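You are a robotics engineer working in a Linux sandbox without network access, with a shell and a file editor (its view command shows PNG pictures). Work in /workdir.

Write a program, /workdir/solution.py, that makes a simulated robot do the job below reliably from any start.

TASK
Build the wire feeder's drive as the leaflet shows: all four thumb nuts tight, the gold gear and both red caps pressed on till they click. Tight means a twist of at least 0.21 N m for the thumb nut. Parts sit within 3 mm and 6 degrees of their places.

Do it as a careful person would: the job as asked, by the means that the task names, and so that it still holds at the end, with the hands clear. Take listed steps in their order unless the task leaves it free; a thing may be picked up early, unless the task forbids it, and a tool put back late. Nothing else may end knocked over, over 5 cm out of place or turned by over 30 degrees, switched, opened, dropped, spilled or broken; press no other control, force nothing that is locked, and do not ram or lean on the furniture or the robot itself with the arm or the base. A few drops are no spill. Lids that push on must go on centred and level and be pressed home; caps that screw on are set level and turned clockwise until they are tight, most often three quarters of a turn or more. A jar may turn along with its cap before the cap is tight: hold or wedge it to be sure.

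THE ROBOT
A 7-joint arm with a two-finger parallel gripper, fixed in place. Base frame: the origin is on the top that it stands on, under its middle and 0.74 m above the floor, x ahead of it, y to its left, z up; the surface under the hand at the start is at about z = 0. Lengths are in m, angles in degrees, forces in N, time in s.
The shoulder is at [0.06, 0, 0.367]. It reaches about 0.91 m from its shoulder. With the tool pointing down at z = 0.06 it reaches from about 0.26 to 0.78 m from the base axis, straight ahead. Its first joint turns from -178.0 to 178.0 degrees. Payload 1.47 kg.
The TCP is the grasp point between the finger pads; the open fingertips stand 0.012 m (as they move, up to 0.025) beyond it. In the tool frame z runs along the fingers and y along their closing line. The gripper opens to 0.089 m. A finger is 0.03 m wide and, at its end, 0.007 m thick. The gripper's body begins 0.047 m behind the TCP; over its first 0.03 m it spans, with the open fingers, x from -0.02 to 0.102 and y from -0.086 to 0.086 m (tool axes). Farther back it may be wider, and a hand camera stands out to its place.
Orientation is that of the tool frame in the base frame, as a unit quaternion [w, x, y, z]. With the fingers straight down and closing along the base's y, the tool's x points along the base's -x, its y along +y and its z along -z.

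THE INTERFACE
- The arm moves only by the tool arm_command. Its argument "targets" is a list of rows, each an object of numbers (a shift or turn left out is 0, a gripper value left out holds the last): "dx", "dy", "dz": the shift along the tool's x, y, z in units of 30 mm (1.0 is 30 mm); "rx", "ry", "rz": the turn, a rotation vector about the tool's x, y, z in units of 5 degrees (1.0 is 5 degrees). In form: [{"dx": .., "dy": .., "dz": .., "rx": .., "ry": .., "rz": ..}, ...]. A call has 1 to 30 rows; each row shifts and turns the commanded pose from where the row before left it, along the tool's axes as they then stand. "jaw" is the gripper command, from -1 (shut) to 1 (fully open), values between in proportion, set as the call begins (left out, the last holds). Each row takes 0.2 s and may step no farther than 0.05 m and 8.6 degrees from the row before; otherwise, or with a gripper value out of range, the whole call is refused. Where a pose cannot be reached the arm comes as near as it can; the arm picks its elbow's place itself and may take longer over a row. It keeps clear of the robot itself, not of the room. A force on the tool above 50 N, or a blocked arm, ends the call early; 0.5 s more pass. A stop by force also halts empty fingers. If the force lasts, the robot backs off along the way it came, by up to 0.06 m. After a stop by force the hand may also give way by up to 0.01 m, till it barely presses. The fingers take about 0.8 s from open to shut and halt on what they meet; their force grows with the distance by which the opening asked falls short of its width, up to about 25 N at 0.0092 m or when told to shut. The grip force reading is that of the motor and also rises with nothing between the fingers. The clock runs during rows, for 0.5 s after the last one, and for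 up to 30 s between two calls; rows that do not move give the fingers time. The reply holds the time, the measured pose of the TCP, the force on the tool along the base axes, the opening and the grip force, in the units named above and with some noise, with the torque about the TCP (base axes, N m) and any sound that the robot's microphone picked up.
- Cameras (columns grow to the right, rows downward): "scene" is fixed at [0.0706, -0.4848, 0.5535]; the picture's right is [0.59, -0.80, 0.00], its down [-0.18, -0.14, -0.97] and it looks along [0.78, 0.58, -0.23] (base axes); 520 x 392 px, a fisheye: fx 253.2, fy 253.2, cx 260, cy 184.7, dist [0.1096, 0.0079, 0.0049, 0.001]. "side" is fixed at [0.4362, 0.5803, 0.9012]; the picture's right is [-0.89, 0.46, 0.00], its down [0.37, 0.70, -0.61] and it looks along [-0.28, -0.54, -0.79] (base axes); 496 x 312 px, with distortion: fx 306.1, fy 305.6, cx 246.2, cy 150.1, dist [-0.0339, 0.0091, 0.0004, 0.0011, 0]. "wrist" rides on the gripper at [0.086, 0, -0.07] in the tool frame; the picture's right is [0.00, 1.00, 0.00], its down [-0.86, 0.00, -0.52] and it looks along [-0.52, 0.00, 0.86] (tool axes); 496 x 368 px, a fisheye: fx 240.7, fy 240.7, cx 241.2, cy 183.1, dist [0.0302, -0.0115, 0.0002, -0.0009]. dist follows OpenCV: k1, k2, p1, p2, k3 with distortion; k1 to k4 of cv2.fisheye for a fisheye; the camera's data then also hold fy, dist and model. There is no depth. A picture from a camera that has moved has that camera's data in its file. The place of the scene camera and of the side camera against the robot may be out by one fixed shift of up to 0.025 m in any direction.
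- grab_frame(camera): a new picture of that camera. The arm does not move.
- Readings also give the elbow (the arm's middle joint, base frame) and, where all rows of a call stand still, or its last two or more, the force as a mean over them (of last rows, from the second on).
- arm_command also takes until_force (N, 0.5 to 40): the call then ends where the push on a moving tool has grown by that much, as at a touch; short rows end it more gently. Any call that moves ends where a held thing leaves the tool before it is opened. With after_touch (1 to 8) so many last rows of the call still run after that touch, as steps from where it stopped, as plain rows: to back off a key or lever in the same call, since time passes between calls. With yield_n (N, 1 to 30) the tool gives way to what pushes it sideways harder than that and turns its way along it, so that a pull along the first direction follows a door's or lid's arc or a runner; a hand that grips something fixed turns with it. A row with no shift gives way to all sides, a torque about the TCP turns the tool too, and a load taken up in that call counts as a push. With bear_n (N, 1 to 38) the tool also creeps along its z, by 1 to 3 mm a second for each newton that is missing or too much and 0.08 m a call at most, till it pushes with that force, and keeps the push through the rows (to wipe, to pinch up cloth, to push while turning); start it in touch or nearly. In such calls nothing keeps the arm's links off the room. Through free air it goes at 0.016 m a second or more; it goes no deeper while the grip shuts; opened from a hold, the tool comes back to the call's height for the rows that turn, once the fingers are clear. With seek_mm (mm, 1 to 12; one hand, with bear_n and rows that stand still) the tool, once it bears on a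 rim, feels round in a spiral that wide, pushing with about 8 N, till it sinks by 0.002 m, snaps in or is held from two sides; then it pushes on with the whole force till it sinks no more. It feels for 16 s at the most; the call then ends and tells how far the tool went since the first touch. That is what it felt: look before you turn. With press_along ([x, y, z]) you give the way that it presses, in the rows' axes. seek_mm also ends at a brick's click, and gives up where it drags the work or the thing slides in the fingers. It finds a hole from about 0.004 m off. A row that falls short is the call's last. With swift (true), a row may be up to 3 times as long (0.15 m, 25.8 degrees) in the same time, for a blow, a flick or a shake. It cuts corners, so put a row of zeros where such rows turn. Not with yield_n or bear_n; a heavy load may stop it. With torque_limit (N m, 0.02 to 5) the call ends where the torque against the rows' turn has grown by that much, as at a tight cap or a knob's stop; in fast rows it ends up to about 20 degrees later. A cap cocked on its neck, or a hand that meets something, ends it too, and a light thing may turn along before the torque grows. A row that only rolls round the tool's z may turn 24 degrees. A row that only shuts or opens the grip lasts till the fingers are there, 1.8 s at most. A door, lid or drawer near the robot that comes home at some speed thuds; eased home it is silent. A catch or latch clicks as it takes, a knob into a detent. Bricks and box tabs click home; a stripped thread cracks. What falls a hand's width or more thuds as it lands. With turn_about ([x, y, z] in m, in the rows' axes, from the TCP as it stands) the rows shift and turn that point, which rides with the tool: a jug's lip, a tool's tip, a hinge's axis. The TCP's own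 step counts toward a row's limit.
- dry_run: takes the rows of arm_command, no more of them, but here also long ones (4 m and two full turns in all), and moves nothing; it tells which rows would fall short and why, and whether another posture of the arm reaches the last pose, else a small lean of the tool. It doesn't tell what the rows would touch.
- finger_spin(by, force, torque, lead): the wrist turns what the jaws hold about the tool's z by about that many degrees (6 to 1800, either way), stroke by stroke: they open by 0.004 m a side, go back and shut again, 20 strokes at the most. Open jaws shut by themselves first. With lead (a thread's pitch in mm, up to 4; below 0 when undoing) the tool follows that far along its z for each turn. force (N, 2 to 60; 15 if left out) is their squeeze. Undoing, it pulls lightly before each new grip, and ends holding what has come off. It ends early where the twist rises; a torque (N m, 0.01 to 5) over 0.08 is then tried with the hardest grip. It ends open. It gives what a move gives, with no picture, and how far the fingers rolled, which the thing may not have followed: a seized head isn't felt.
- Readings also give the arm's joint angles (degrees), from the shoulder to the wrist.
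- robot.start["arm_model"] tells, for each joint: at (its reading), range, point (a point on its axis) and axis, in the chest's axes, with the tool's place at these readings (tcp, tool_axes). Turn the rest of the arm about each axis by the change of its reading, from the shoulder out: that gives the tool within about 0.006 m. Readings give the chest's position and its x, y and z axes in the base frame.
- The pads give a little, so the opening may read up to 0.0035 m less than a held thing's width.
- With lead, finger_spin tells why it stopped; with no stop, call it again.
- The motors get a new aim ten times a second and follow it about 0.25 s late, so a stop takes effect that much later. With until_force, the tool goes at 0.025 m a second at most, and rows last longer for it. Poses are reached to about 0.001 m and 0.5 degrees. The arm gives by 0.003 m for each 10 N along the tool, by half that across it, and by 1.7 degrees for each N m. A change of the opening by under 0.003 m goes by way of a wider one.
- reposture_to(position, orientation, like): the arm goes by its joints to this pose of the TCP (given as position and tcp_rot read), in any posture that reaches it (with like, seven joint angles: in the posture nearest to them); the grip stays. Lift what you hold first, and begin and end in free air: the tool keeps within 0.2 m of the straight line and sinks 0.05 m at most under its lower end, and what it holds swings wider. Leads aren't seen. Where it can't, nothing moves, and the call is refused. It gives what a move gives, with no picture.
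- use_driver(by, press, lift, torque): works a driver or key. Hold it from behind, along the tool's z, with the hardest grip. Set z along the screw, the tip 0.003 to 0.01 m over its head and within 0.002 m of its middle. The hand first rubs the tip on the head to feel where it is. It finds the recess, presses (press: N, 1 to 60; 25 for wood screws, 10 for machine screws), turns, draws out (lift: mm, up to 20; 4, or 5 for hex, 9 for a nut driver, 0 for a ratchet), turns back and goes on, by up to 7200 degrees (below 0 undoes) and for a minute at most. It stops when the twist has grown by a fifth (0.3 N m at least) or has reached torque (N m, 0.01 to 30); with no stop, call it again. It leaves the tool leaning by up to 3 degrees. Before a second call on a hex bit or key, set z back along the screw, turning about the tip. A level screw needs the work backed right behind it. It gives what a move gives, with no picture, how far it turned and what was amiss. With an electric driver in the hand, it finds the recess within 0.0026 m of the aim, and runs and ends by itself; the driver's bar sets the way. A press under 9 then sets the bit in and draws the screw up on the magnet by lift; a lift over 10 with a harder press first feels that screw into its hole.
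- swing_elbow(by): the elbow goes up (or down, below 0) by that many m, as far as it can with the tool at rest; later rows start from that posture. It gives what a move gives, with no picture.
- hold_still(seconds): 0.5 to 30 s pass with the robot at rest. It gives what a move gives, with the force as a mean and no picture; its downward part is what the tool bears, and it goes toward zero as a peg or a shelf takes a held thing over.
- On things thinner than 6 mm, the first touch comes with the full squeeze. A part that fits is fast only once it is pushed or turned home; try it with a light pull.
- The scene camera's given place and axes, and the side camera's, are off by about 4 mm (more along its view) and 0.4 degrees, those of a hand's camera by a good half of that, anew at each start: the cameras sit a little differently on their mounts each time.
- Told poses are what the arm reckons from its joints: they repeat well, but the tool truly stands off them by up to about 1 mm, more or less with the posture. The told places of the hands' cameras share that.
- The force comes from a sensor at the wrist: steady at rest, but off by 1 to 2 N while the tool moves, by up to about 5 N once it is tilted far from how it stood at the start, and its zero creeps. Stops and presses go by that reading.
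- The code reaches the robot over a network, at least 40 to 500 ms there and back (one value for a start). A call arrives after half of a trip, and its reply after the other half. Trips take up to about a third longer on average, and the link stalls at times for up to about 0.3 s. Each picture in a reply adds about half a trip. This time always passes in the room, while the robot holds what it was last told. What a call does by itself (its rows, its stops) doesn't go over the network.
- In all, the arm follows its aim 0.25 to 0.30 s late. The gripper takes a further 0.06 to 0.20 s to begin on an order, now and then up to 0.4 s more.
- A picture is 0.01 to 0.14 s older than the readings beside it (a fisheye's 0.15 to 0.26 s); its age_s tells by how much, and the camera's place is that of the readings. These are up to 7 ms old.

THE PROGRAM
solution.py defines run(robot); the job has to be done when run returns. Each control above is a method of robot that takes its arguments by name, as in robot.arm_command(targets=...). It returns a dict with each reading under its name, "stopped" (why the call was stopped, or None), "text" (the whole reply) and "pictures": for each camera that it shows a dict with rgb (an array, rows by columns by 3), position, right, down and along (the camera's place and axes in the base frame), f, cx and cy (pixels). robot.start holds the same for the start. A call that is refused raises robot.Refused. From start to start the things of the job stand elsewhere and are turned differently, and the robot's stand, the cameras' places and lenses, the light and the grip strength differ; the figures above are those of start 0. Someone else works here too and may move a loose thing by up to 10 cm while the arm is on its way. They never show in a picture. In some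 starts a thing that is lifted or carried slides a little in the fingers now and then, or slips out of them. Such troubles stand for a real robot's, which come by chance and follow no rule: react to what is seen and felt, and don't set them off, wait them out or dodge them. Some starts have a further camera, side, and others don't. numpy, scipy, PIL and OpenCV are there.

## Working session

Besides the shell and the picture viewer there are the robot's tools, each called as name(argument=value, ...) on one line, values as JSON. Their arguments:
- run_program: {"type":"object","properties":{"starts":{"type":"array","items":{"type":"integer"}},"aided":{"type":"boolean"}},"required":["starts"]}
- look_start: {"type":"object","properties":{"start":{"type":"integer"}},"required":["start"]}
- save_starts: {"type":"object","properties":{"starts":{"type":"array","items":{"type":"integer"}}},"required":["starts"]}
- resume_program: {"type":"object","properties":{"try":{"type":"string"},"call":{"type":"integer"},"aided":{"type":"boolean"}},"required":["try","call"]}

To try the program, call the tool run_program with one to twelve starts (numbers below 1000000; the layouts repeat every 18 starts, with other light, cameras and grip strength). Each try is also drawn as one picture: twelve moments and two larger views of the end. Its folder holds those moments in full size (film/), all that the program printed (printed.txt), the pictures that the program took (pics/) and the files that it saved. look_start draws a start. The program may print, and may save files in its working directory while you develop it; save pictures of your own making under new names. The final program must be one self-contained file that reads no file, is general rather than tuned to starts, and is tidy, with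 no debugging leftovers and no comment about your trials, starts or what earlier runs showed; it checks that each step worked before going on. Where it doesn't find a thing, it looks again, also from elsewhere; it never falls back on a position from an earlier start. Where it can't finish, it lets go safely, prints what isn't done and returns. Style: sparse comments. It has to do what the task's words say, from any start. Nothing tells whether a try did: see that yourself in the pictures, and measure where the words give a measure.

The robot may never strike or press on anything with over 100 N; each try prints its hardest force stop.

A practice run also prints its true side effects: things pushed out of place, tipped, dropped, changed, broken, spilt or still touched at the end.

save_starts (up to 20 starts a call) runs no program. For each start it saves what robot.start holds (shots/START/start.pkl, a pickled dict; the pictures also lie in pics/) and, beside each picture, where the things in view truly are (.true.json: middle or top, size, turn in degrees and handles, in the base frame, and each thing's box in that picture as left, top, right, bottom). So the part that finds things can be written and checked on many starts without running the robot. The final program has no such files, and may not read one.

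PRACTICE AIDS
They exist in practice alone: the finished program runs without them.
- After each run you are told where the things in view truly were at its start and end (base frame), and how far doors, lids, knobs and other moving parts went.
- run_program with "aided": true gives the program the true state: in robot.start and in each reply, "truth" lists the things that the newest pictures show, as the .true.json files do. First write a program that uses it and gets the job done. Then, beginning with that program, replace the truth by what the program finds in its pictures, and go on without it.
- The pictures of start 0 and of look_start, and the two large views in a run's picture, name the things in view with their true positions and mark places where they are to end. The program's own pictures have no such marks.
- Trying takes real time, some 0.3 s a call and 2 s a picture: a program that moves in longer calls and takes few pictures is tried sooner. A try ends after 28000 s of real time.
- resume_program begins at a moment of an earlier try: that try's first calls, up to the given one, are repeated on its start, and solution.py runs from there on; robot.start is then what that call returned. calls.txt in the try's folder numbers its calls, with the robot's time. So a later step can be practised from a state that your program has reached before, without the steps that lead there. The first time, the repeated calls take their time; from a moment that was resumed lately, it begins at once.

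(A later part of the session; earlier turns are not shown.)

```bash
cd /workdir && cat src/a_geometry.py src/b_parts.py src/c_body.py src/g_arm.py
```

```text
"""Builds the wire feeder's drive. Lengths are in mm, angles in degrees, poses are 4x4 matrices."""
from dataclasses import dataclass, replace
from functools import cached_property, lru_cache
from heapq import heappop, heappush
from itertools import islice, product

import cv2
import numpy as np
from scipy.ndimage import maximum_filter1d
from scipy.spatial.transform import Rotation


# ---------------------------------------------------------------- geometry

def shift(x=0.0, y=0.0, z=0.0):
    pose = np.eye(4)
    pose[:3, 3] = x, y, z
    return pose


def turn(x=0.0, y=0.0, z=0.0):
    pose = np.eye(4)
    pose[:3, :3] = cv2.Rodrigues(np.radians([x, y, z]))[0]
    return pose


def rotvec(pose):
    return Rotation.from_matrix(pose[:3, :3]).as_rotvec(degrees=True)


def apply(pose, points):
    return np.asarray(points, float) @ pose[:3, :3].T + pose[:3, 3]


def norm(vectors):
    return np.sqrt(np.square(vectors).sum(-1))


def wrap(angle):
    return (angle + 180) % 360 - 180


def atan(y, x):
    return np.degrees(np.arctan2(y, x))


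def ramp(value, low, high):
    return np.clip((value - low) / (high - low), 0, 1)


def heading(pose):
    return atan(pose[1, 0], pose[0, 0])


def lean(pose):
    return np.degrees(np.arccos(np.clip(pose[2, 2], -1, 1)))


inv = np.linalg.inv
DOWN = turn(x=180)


def tool_pose(point, yaw, tilt=0.0):
    """The camera stands toward yaw from the TCP; a positive tilt lowers it."""
    return shift(*point) @ turn(z=yaw) @ turn(y=tilt) @ DOWN


def segment(a, b, step):
    length = norm(b - a)
    count = int(round(length / step))
    along = (np.arange(count)[:, None] + 0.5) / max(count, 1)
    return np.hstack([a + (b - a) * along, np.tile((b - a) / max(length, 1e-9), (count, 1))])


class Shape:
    """A union of boxes and rods, each a (pose, half sizes, is rod) triple."""

    def __init__(self, solids=()):
        self.solids = list(solids)
        self.rims = {}

    def __add__(self, other):
        return Shape(self.solids + other.solids)

    def at(self, pose):
        return Shape((pose @ own, half, is_rod) for own, half, is_rod in self.solids)

    def grown(self, margin):
        return Shape((own, half + margin, is_rod) for own, half, is_rod in self.solids)

    def near(self, point, radius):
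        return Shape(s for s, d in zip(self.solids, self.distances([point])[:, 0]) if d < radius)

    @cached_property
    def core(self):
        return self.grown(-0.2)

    @cached_property
    def arrays(self):
        return (np.array([s[0] for s in self.solids]).reshape(-1, 4, 4),
                np.array([s[1] for s in self.solids]).reshape(-1, 1, 3),
                np.array([s[2] for s in self.solids], bool).reshape(-1, 1))

    @cached_property
    def corners(self):
        angles = np.radians(np.arange(0, 360, 15))
        ring = np.array([(np.cos(a), np.sin(a), z) for a in angles for z in (-1, 1)])
        cube = np.array(list(product((-1, 1), repeat=3)))
        return [apply(own, (ring if is_rod else cube) * half) for own, half, is_rod in self.solids]

    def local(self, points):
        poses = self.arrays[0]
        return (np.asarray(points, float)[None] - poses[:, None, :3, 3]) @ poses[:, :3, :3]

    def distances(self, points):
        _, half, is_rod = self.arrays
        local = self.local(points)
        over = np.abs(local) - half
        x = np.where(is_rod, np.hypot(local[..., 0], local[..., 1]) - half[..., 0], over[..., 0])
        y, z = np.where(is_rod, -1e3, over[..., 1]), over[..., 2]
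        outside = np.sqrt(np.maximum(x, 0) ** 2 + np.maximum(y, 0) ** 2 + np.maximum(z, 0) ** 2)
        return outside + np.minimum(np.maximum(np.maximum(x, y), z), 0)

    def distance(self, points):
        return self.distances(points).min(0, initial=1e3)

    def depths(self, eye, points):
        """For each solid, the share of the way from the eye to each point at which it is met, or 9."""
        _, half, is_rod = self.arrays
        start = self.local([eye])
        way = self.local(points) - start + 1e-9
        a, b = (-half - start) / way, (half - start) / way
        enter, leave = np.minimum(a, b).max(2), np.maximum(a, b).min(2)
        square = (way[..., :2] ** 2).sum(2)
        middle = -(way[..., :2] * start[..., :2]).sum(2) / square
        chord = np.sqrt(np.maximum(middle ** 2 - ((start[..., :2] ** 2).sum(2) - half[..., 0] ** 2) / square, 0))
        enter = np.where(is_rod, np.maximum(enter, middle - chord), enter)
        leave = np.where(is_rod, np.minimum(leave, middle + chord), leave)
        return np.where((enter <= leave) & (leave > 0) & ((chord > 0) | ~is_rod), enter, 9)

    @cached_property
    def is_bore(self):
        return self.arrays[1][:, 0, 2] <= 0

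    def hides(self, eye, points):
        return (self.depths(eye, points)[~self.is_bore] < 1).any(0)

    def paint(self, eye, points):
        """Layers from which its looks can be mixed: the silhouette, the bore, the normals, the last solid."""
        depths = self.depths(eye, points)
        bores, solids = depths[self.is_bore], depths[~self.is_bore]
        depth = solids.min(0)
        spots = eye + (points - eye) * depth[:, None]
        normals = [(self.distance(spots + d) - self.distance(spots - d)) / 0.2 for d in 0.1 * np.eye(3)]
        whole = (depth < 9) & ((bores < 9).sum(0) < 2)
        body = whole & (bores > depth + 1e-4).all(0)
        return np.array([whole, whole & ~body, *body * np.vstack([normals, solids[-1] == depth])], np.float32)

    def edges(self, step, eye=None):
        """Rows of point and tangent along all rims and, seen from eye, along the rods' flanks."""
        if step not in self.rims:
            rows = [np.zeros((0, 6))]
            for (own, half, is_rod), corners in zip(self.solids, self.corners):
                if is_rod:
                    a = np.linspace(0, 2 * np.pi, max(12, int(2 * np.pi * half[0] / step)), endpoint=False)
                    for z in {-half[2], half[2]}:
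                        ring = apply(own, np.c_[half[0] * np.cos(a), half[0] * np.sin(a), z + 0 * a])
                        rows.append(np.hstack([ring, np.c_[-np.sin(a), np.cos(a)] @ own[:3, :2].T]))
                else:
                    rows += [segment(corners[i], corners[i + k], step)
                             for i in range(8) for k in (1, 2, 4) if not i & k]
            self.rims[step] = np.vstack(rows)
        rows = [self.rims[step]]
        for own, half, is_rod in self.solids:
            if is_rod and eye is not None and half[2] > step / 2:
                x, y, _ = (eye - own[:3, 3]) @ own[:3, :3]
                for a in np.arctan2(y, x) + np.arccos(half[0] / max(np.hypot(x, y), half[0])) * np.array([1, -1]):
                    rows.append(segment(*apply(own, half * [(np.cos(a), np.sin(a), z) for z in (-1, 1)]), step))
        return np.vstack(rows)


def box(x0, x1, y0, y1, z0, z1):
    low, high = np.array([x0, y0, z0], float), np.array([x1, y1, z1], float)
    return Shape([(shift(*(low + high) / 2), np.abs(high - low) / 2, False)])


def rod(radius, z0, z1, x=0.0, y=0.0):
    return Shape([(shift(x, y, (z0 + z1) / 2), np.array([radius, radius, (z1 - z0) / 2]), True)])


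def bore(radius, z0, z1):
    return rod(radius, z0, z0) + rod(radius, z1, z1)


def union(shapes):
    return sum(shapes, Shape())


# ---------------------------------------------------------------- the kit

@dataclass(eq=False)
class Kind:
    """A kind of part. Its origin is the foot of its bore or body, and it is gripped along its y."""
    name: str
    colour: str
    shape: Shape
    width: float
    tips: float             # height of the fingertips over the foot, when gripped
    travel: float           # how far it sinks from the first touch to its seat
    period: int = 0         # the turn after which it looks the same, 0 if round
    tipped: tuple = ()      # rotation vectors of the other ways in which it can lie
    offset: float = 0.0     # where along its x it is gripped

    @cached_property
    def corners(self):
        return np.vstack(self.shape.corners)

    @cached_property
    def middle(self):
        return (self.corners.min(0) + self.corners.max(0)) / 2

    def resting(self, rotation):
        """The pose with that rotation which touches z = 0 and has its middle over the origin."""
        x, y, _ = apply(rotation, self.middle)
        return shift(-x, -y, -apply(rotation, self.corners)[:, 2].min()) @ rotation


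@dataclass(eq=False)
class Thing:
    kind: Kind
    pose: np.ndarray
    score: float = 1.0
    lead: float = 0.0       # by how much the pictures so far favour it over other readings

    @property
    def shape(self):
        return self.kind.shape.at(self.pose)

    @property
    def middle(self):
        return apply(self.pose, self.kind.middle)

    @property
    def corners(self):
        return apply(self.pose, self.kind.corners)

    @property
    def rim(self):
        return apply(self.pose, self.kind.shape.edges(8)[:, :3])

    def matches(self, other):
        return (self.kind is other.kind and self.pose[:3, 2] @ other.pose[:3, 2] > 0.95
                and self.shape.distance(other.corners).max() < 7)


GUIDE = box(-12, 12, -7, 7, 0, 39.5) + (rod(4.4, 12, 18) + rod(3, 18, 24)).at(shift(z=32) @ turn(y=90))
ON_SIDE, OTHER_SIDE, ON_BACK, ON_NOSE, ON_HEAD = (90, 0, 0), (-90, 0, 0), (0, -90, 0), (0, 68, 0), (180, 0, 0)
OUTLET = Kind("outlet guide", "yellow", GUIDE, 14, 22, 8, 360, (ON_SIDE, OTHER_SIDE, ON_BACK, ON_NOSE))
INLET = Kind("inlet guide", "blue", GUIDE, 14, 22, 8, 360, (ON_SIDE, OTHER_SIDE, ON_BACK, ON_NOSE))
MIDDLE = Kind("middle guide", "black", box(-10, 10, -7, 7, 0, 39.5), 14, 22, 8, 180, (ON_SIDE, ON_BACK))
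DRIVE_GEAR = Kind("drive gear", "yellow", rod(19.7, 0, 12) + rod(9.9, 12, 24) + bore(5.4, 0, 24),
                  20, 14, 20, 0, ((120, 0, 0), ON_SIDE, ON_HEAD))
ROLL_GEAR = Kind("roll gear", "white", rod(19.7, 0, 12) + rod(16, 12, 16) + rod(11, 16, 28) + bore(5.3, 0, 28),
                 22, 18, 42, 0, ((119, 0, 0), ON_SIDE, ON_HEAD))
ARM = Kind("pressure arm", "green", box(-11, 63, -10, 10, 0, 16) + rod(5, 16, 38, 54) + bore(5.4, 0, 16),
           20, 4, 30, 360, (ON_SIDE, OTHER_SIDE, (0, -160, 0)), offset=4)
GROOVED_ROLL = Kind("grooved roll", "steel", rod(19.5, 0, 12) + bore(11.3, 0, 12), 39, 2.5, 26, 0, (ON_SIDE,))
NUT = Kind("thumb nut", "yellow", rod(14.2, 4.5, 17) + rod(8.5, 0, 4.5) + bore(4.3, 0, 17),
           29, 3.5, 14, 0, ((38, 0, 0), ON_SIDE, ON_HEAD))
PRESSURE_ROLL = Kind("pressure roll", "black", rod(19.5, 0, 12) + bore(5.4, 0, 12),
                     39, 2.5, 22, 0, (ON_SIDE,), offset=6)
CAP = Kind("red cap", "red", rod(8.8, 0, 13.2) + rod(7.2, 13.2, 15.4) + rod(5, 0, 0),
           18, 3.5, 10, 0, (ON_SIDE, ON_HEAD))
KINDS = (OUTLET, INLET, MIDDLE, DRIVE_GEAR, ROLL_GEAR, ARM, GROOVED_ROLL, NUT, PRESSURE_ROLL, CAP)

# The plate's origin is the top of its middle pocket; x runs with the wire, y toward the motor.
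PLATE_HEIGHT = 46
POCKETS = union(box(x - half, x + half, -7.5, 7.5, 0, 0) for x, half in ((-78, 12.5), (0, 10.5), (78, 12.5)))
STUDS = rod(5, 0, 20, 0, -41.3) + union(
    rod(5, 0, 28, 34 * s, -20) + rod(4, 28, 42, 34 * s, -20) + rod(5, 0, 16, 84 * s, 40) + rod(4, 16, 30, 84 * s, 40)
    + rod(3, 0, 11, 48.3 * s, 40.5) + rod(3, 0, 11, 58.3 * s, 15.25) for s in (-1, 1))
PLATE = box(-104.8, 104.8, -71.7, 61.7, 0, 0) + POCKETS + STUDS
HOUSING = (box(-105, 105, -72, 62, -12, 0) + box(-92, 92, -60, 50, -PLATE_HEIGHT, -12)
           + box(-114, 114, -12, 12, -PLATE_HEIGHT, 8 - PLATE_HEIGHT)
           + rod(21, 50, 126).at(shift(z=-24) @ turn(x=-90)))
LEAFLET = box(-212, 212, 0, 2, 0, 308).at(turn(x=-28))
LEAFLET_PROP = box(-212, 212, 60, 280, 0, 110)

STEPS = (
    [(OUTLET, shift(78, 0, -8) @ turn(z=180)), (MIDDLE, shift(0, 0, -8)), (INLET, shift(-78, 0, -8)),
     (DRIVE_GEAR, shift(0, -41.3, 0))]
    + [(ROLL_GEAR, shift(34 * s, -20, 0)) for s in (-1, 1)]
    + [(ARM, shift(84 * s, 40, 0) @ turn(z=atan(-20, -50 * s))) for s in (-1, 1)]
    + [(GROOVED_ROLL, shift(34 * s, -20, 16)) for s in (-1, 1)]
    + [(NUT, shift(34 * s, -20, 28)) for s in (-1, 1)]
    + [(NUT, shift(84 * s, 40, 16)) for s in (-1, 1)]
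    + [(PRESSURE_ROLL, shift(34 * s, 20, 16)) for s in (-1, 1)]
    + [(CAP, shift(34 * s, 20, 28)) for s in (-1, 1)])


# ---------------------------------------------------------------- the robot's body

OPEN, ALOFT, NEAR = 88.8, 205, 282
SHOULDER, CAMERA = np.array([60.0, 0, 367]), np.array([86.0, 0, -70])
AXES = np.eye(3)[[2, 1, 2, 1, 2, 1, 2]]
LINKS = np.array([[0, 0, 0], [0, 0, 0], [52.5, 0, 293], [-77.5, 0, 342.5], [0, 0, 0], [-76, 0, 246.8], [0, 0, 0]])
LIMITS = np.array([[-168, 168], [-110, 112], [-168, 168], [44, 180], [-168, 168], [-92, 170], [-168, 168.0]])
LEEWAY = np.array([5, 4, 5, 1, 5, 2, 6])
RANGES = {0: (NEAR - 3, 999), 1: (0, 480), -1: (0, 480)}   # how far from the first joint each side is used
STAND = (box(-150, 141, -128, 215, 70, 104) + rod(116, 0, 70) + rod(60, 104, 430, 60)
         + rod(40, 104, 1000, -105, 175))


def tip(gap):
    """How far the fingertips stand beyond the TCP."""
    return np.sqrt(55 ** 2 - (35.465 - (OPEN - gap) / 2) ** 2) - 30.04


def gripper(gap):
    end, inner = tip(gap), gap / 2
    finger = (box(-15, 15, inner, inner + 7.3, end - 17, end) + box(-15, 15, inner, inner + 12.5, end - 40, end - 17)
              + box(-16, 16, inner, inner + 20, end - 54, end - 40)
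              + box(-18, 18, inner + 2, inner + 43, -80, end - 54))
    return finger + finger.at(turn(z=180)) + box(-27, 27, -56, 56, -90, -47)


@lru_cache
def hand_points(gap):
    """Points on the hand's surface, in the tool frame."""
    fingers = gripper(gap)
    rest = (rod(44, -150, -90) + rod(44, -200, -150) + box(-62, -30, -25, 25, -135, -90)
            + box(72, 116, -22, 22, -107, -63) + box(35, 90, -15, 15, -135, -95))
    points = fingers.edges(4)[:, :3]
    return np.vstack([points[points[:, 2] > tip(gap) - 41], fingers.edges(14)[:, :3], *fingers.corners,
                      rest.edges(20)[:, :3], *rest.corners[2:]])


def room(poses, gap, obstacles, load=None):
    """The least distance of the hand and its load from the obstacles, less an allowance for all but the fingers."""
    points = hand_points(round(gap))
    allowance = 6 * ramp(tip(gap) - points[:, 2], 30, 70)
    if load:
        points, allowance = np.vstack([points, load.rim]), np.r_[allowance, np.full(len(load.rim), 2)]
    return min((obstacles.near(pose[:3, 3], 230).distance(apply(pose, points)) - allowance).min() for pose in poses)


def azimuth(point):
    return atan(point[1] - SHOULDER[1], point[0] - SHOULDER[0])


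def radius(point):
    return norm(point[:2] - SHOULDER[:2])


def polar(bearing, distance, height, twist=0.0, roll=0.0, tilt=0.0):
    """A tool pose round the first joint; at twist 0 the camera stands outward."""
    return (shift(*SHOULDER[:2]) @ turn(z=bearing) @ shift(distance, 0, height)
            @ turn(roll, tilt) @ turn(z=twist) @ DOWN)


def unpolar(pose):
    bearing = azimuth(pose[:3, 3])
    local = turn(z=-bearing) @ pose @ DOWN
    axis = np.array([-local[1, 2], local[0, 2]])
    leaning = axis / max(norm(axis), 1e-9) * atan(norm(axis), local[2, 2])
    return np.array([bearing, radius(pose[:3, 3]), pose[2, 3], heading(turn(*-leaning) @ local), *leaning])


def sweep(*corners):
    """Polar coordinates, one row of the arm apart, that lead from the first corner through the others."""
    way = []
    for start, end in zip(corners, corners[1:]):
        change = end - start
        length = norm(change[:3] * [np.radians(max(start[1], end[1])), 1, 1])
        leaning = np.radians(max(norm(start[4:]), norm(end[4:])))
        turning = np.hypot(change[0] + change[3], norm(change[4:]) + leaning * abs(change[0]))
        way += list(np.linspace(start, end, 1 + int(np.ceil(max(length / 46, turning / 7.5) - 1e-3)))[1:])
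    return way


def chain(joints):
    """The tool's pose, and each joint's place and axis."""
    pose, places, axes = shift(*SHOULDER), [], []
    for angle, axis, link in zip(joints, AXES, LINKS):
        places.append(pose[:3, 3])
        axes.append(pose[:3, :3] @ axis)
        pose = pose @ turn(*angle * axis) @ shift(*link)
    return pose @ turn(z=180), np.array(places), np.array(axes)


def jacobian(pose, places, axes):
    return np.hstack([np.cross(axes, pose[:3, 3] - places) / 300, axes])


def agility(joints):
    """Near zero where axes line up, so that the tool can't be steered finely."""
    return np.linalg.svd(jacobian(*chain(joints)), compute_uv=False)[-1]


def track(joints, poses):
    """The joint angles with which the arm would follow the poses, or None where it can't."""
    path = [np.array(joints, float)]
    low, high = np.minimum(LIMITS[:, 0], path[0] - LEEWAY), np.maximum(LIMITS[:, 1], path[0] + LEEWAY)
    for goal in poses:
        joints = path[-1]
        for _ in range(20):
            pose, places, axes = chain(joints)
            error = np.r_[(goal - pose)[:3, 3] / 300, cv2.Rodrigues(goal[:3, :3] @ pose[:3, :3].T)[0][:, 0]]
            if norm(error) < 0.003:
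                break
            slopes = jacobian(pose, places, axes)
            change = np.degrees(slopes @ np.linalg.solve(slopes.T @ slopes + 2e-4 * np.eye(6), error))
            joints = joints + change / max(1, np.abs(change).max() / 20)
        if norm(error) >= 0.003 or (joints < low).any() or (joints > high).any():
            return None
        path.append(joints)
    return path


def gate(side, bearing, twist=0.0):
    """The pose and joints at which the arm takes up a posture.

    Side 0 has the elbow up. Sides 1 and -1 have it to the left or right, with the wrist
    turned over, which reaches close to the stand.
    """
    if side:
        pose = polar(bearing, 330, 255, twist)
        joints = [bearing + 66 * side, 63, -103 * side, 129, -119 * side, -82, 116 * side - twist]
    else:
        pose, joints = polar(bearing, NEAR, ALOFT, twist), [bearing, -24, 0, 163, 0, 41, -twist]
    path = track(np.clip(joints, *LIMITS.T), [pose])
    return pose, path and path[-1]


def strain(side, joints):
    """Above zero where the joints have strayed from a side's posture."""
    if side:
        return max(abs(joints[4] + 95 * side) - 47, joints[5] + 20, 15 - joints[1], joints[3] - 172 - 13 * side)
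    return abs(joints[4]) - 75


def arm_room(joints, obstacles):
    """The least distance of the arm's links from the obstacles."""
    _, places, _ = chain(joints)
    elbow, wrist = places[3], places[4]
    return obstacles.distance(np.vstack([np.linspace(elbow, wrist, 6), 0.3 * SHOULDER + 0.7 * elbow])).min() - 58


# ---------------------------------------------------------------- moving the arm

class Trouble(Exception):
    """A step went wrong; another try may mend it."""


def row(step):
    values = np.r_[step[:3, 3] / 30, rotvec(step) / 5].round(5)
    return dict(zip(("dx", "dy", "dz", "rx", "ry", "rz"), values.tolist()))


def close_to(pose, other, distance, angle):
    error = inv(pose) @ other
    return norm(error[:3, 3]) < distance and norm(rotvec(error)) < angle


def raised(pose, height):
    return shift(z=max(0, height - pose[2, 3])) @ pose


def line(start, end, step=45.0):
    change = inv(start) @ end
    count = int(max(norm(change[:3, 3]) / step, norm(rotvec(change)) / 7.5)) + 1
    return [start @ shift(*change[:3, 3] * i / count) @ turn(*rotvec(change) * i / count) for i in range(1, count + 1)]


def between(start, end, share):
    """Joint angles on the way from one posture to another, with the tool kept aloft."""
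    joints = start + min(1, share) * (end - start)
    pose, places, axes = chain(joints)
    rise = np.cross(axes, pose[:3, 3] - places)[:, 2] * (0, 1, 0, 1, 0, 0, 0)
    return joints + np.degrees(rise * max(0, ALOFT - pose[2, 3]) / (rise @ rise))


class Arm:
    """The robot, with the pose that its rows start from and the part that it holds."""

    def __init__(self, robot):
        self.robot, self.mount = robot, np.eye(4)
        self.obstacles, self.ground, self.dead_ends = STAND, Shape(), []
        self.load, self.width, self.clicked = None, 0.0, False
        self.read(robot.start)

    @property
    def side(self):
        return min((1, -1, 0), key=lambda side: max(10, strain(side, self.joints)))

    def read(self, reply, aim=None):
        w, x, y, z = reply["tcp_rot"]
        self.pose = self.aim = shift(*1000 * np.array(reply["position"]))
        self.pose[:3, :3] = Rotation.from_quat([x, y, z, w]).as_matrix()
        self.joints, self.gap = np.array(reply["joint angles"], float), 1000 * reply["finger_gap"]
        self.twist, self.stopped = reply["wrist_torque"][2], reply.get("stopped")
        self.clicked |= any(sound in str(reply.get("heard")) for sound in ("snap", "click"))
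        if aim is not None and close_to(self.pose, aim, 2, 1):
            error = inv(self.pose) @ aim
            self.aim = self.pose @ shift(*0.8 * error[:3, 3]) @ turn(*0.8 * rotvec(error))
        if self.load and self.gap < self.width - 5:
            raise Trouble(f"the {self.load.kind.name} slipped out of the fingers")

    def follow(self, poses, gap=None, **options):
        """Runs through the poses and tells whether it got to the last."""
        if gap is not None:
            options["jaw"] = float(np.clip(2 * gap / OPEN - 1, -1, 1))
        for first in range(0, len(poses), 30):
            batch = poses[first:first + 30]
            rows = [row(inv(a) @ b) for a, b in zip([self.aim] + batch, batch)]
            self.read(self.robot.arm_command(targets=rows, **options), batch[-1])
            if self.stopped or not close_to(self.pose, batch[-1], 6, 3):
                return False
        return True

    def travel(self, poses, gap=None):
        if not self.follow(poses, gap):
            self.dead_ends.append((self.side, poses[-1]))
            raise Trouble("the arm fell short of its aim")

    def move(self, goal, gap=None):
        self.travel(line(self.aim, goal), gap)

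    def feel(self, goal, force=5, gap=None):
        """Moves gently toward the goal and tells whether it touched something."""
        self.follow([self.aim] * 2 * (gap is not None) + line(self.aim, goal, 10), gap, until_force=force)
        return bool(self.stopped)

    def press(self, force, rows=3, **options):
        self.follow([self.aim] * rows, bear_n=force, **options)

    def grip(self, gap):
        self.follow([self.aim], gap)

    def look(self):
        self.read(self.robot.hold_still(seconds=0.5))
        return View(self.robot.grab_frame(camera="wrist")["pictures"]["wrist"], self.pose, self.gap, self.mount)

    def swing(self, joints):
        """Goes by the joints, in hops that get shorter where the robot refuses one."""
        start, done = self.joints, 0
        hop = 1.001 / (1 + np.abs(joints - start)[:6].max() // 42)
        while done < 1:
            stop = between(start, joints, done + hop)
            pose = chain(stop)[0]
            x, y, z, w = Rotation.from_matrix(pose[:3, :3]).as_quat().tolist()
            try:
                self.read(self.robot.reposture_to(position=(pose[:3, 3] / 1000).tolist(), orientation=[w, x, y, z],
                                                  like=stop.tolist()), pose)
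            except self.robot.Refused:
                if (hop := 0.7 * hop) < 0.02:
                    raise
                continue
            if np.abs(self.joints - stop).max() > 40:
                raise Trouble("the arm didn't take up its posture")
            done += hop

    def postures(self, side, joints, poses):
        """The joints along the poses, if the arm can follow them clear of the obstacles, keeping to a given side."""
        nearest, farthest = RANGES.get(side, (0, 999))
        if not nearest < radius(apply(poses[-1], (0, 0, -120))) < farthest:
            return None
        path = track(joints, poses)
        if not path or min(arm_room(q, self.obstacles) for q in path[:0:-2]) < 0:
            return None
        if side == 0 and agility(path[-1]) < 0.19:
            return None
        if side is not None and max(strain(side, q) for q in path) > max(0, strain(side, joints) + 3):
            return None
        return path

    def reaches(self, pose):
        end = unpolar(pose)
        for side in (0, -1, 1):
            start, joints = gate(side, end[0])
            poses = [polar(*where) for where in np.linspace(unpolar(start), end, 6)]
            if joints is not None and self.postures(side, joints, poses):
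                return True
        return False

    def leg(self, side, pose, joints, goals, gap):
        """Poses that lead to the first goal, as low as is safe, if the arm can go on to the other goals."""
        if any(side == other and close_to(goals[0], end, 20, 15) for other, end in self.dead_ends):
            return None
        start, end = unpolar(pose), unpolar(goals[0])
        end[3] = start[3] + joints[6] - wrap(start[3] + joints[6] - end[3])
        everything = self.obstacles + self.ground
        least = min(0, room([pose, goals[0]], gap, self.obstacles, self.load) - 1)
        for lane in (0, 300, 350):
            detour = [np.array([where[0], lane, where[2], where[3], 0, 0]) for where in (start, end) if lane]
            way = np.array([start] + sweep(start, *detour, end))
            if not self.postures(side, joints, [polar(*where) for where in way[::3]] + goals):
                continue
            for where in way:
                while (free := room([polar(*where)], gap, everything, self.load)) < 11 and where[2] < 260:
                    where[2] += 16 - free
            way[:, 2] = maximum_filter1d(way[:, 2], 3)
            poses = [polar(*where) for where in sweep(start, *way, end)] or goals[:1]
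            if room(poses, gap, self.obstacles, self.load) > least and self.postures(side, joints, poses + goals):
                return poses
        return None

    def can_swing(self, start, end, gap):
        """Whether the arm may go from one set of joint angles to another."""
        path = [start] + [between(start, end, share) for share in np.linspace(0.1, 1, 10)]
        return (room([chain(joints)[0] for joints in path], gap, self.obstacles.grown(15) + self.ground, self.load) > 0
                and min(arm_room(joints, self.obstacles) for joints in path) > 0)

    def route(self, goals, gap):
        """A way to the goals: rows, the gates to pass by the joints, and rows again."""
        if direct := self.leg(self.side, self.aim, self.joints, goals, gap):
            return direct, [], []
        here, there = unpolar(self.aim), unpolar(goals[0])
        exits = [self.leg(None, self.aim, self.joints, [pose], gap)
                 for pose in (raised(self.aim, ALOFT), polar(here[0], 320, ALOFT, here[3]), raised(self.aim, 140))]
        likely = 1 if there[3] > 45 else -1
        bearings = sorted(range(-80, 81, 20), key=lambda b: (b - here[0]) ** 2 + (b - there[0]) ** 2)
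        for side, bearing in product((0, likely, -likely), bearings):
            sides = [side] if side == self.side else list(dict.fromkeys((self.side, 0, side)))
            gates = [(s, *gate(s, bearing, np.clip(there[3], 40 * s - 45, 40 * s + 45))) for s in sides]
            stops = [joints for _, _, joints in gates]
            if any(joints is None for joints in stops) or not (last := self.leg(*gates[-1], goals, gap)):
                continue
            if all(self.can_swing(a, b, gap) for a, b in zip(stops, stops[1:])):
                for first in [self.leg(self.side, self.aim, self.joints, [gates[0][1]], gap)] + exits:
                    if first and self.can_swing(track(self.joints, first)[-1], stops[0], gap):
                        return first, gates, last
        return None

    def go(self, goal, gap=None, then=()):
        """Travels to the goal, in a posture that also reaches the poses in then."""
        while not (route := self.route([goal, *then], self.gap if gap is None else gap)):
            higher = shift(z=40) @ self.aim
            if higher[2, 3] > 200 or room([higher], self.gap, self.obstacles) < 0 or not self.follow([higher]):
                raise Trouble("the arm found no way")
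        first, gates, last = route
        self.travel(first, gap)
        for _, pose, joints in gates:
            if np.abs(self.joints - joints).max() > 15 or not close_to(self.aim, pose, 3, 1):
                self.swing(joints)
        self.travel(last)

    def roll_room(self, direction):
        """How far the hand can roll about its own axis; positive is clockwise from above."""
        side, joints, angle = self.side, self.joints, 0
        while direction * (self.joints[6] + angle) < LIMITS[6, 1] - 5:
            pose = self.pose @ turn(z=angle + 10 * direction)
            path = self.postures(None, joints, [pose])
            if (not path or strain(side, path[-1]) > max(0, strain(side, joints))
                    or room([pose], self.gap, self.obstacles) < 12):
                break
            joints, angle = path[-1], angle + 10 * direction
        return angle

    def roll(self, angle, gap, sink=0.0, step=23.5, **options):
        """Sets the fingers, sinks, and then rolls the hand."""
        count = int(np.ceil(abs(angle) / step))
        lowered = self.aim @ shift(z=sink)
        self.follow([self.aim] * 3 + [lowered @ turn(z=a) for a in np.linspace(0, angle, count + 1)], gap, **options)
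```

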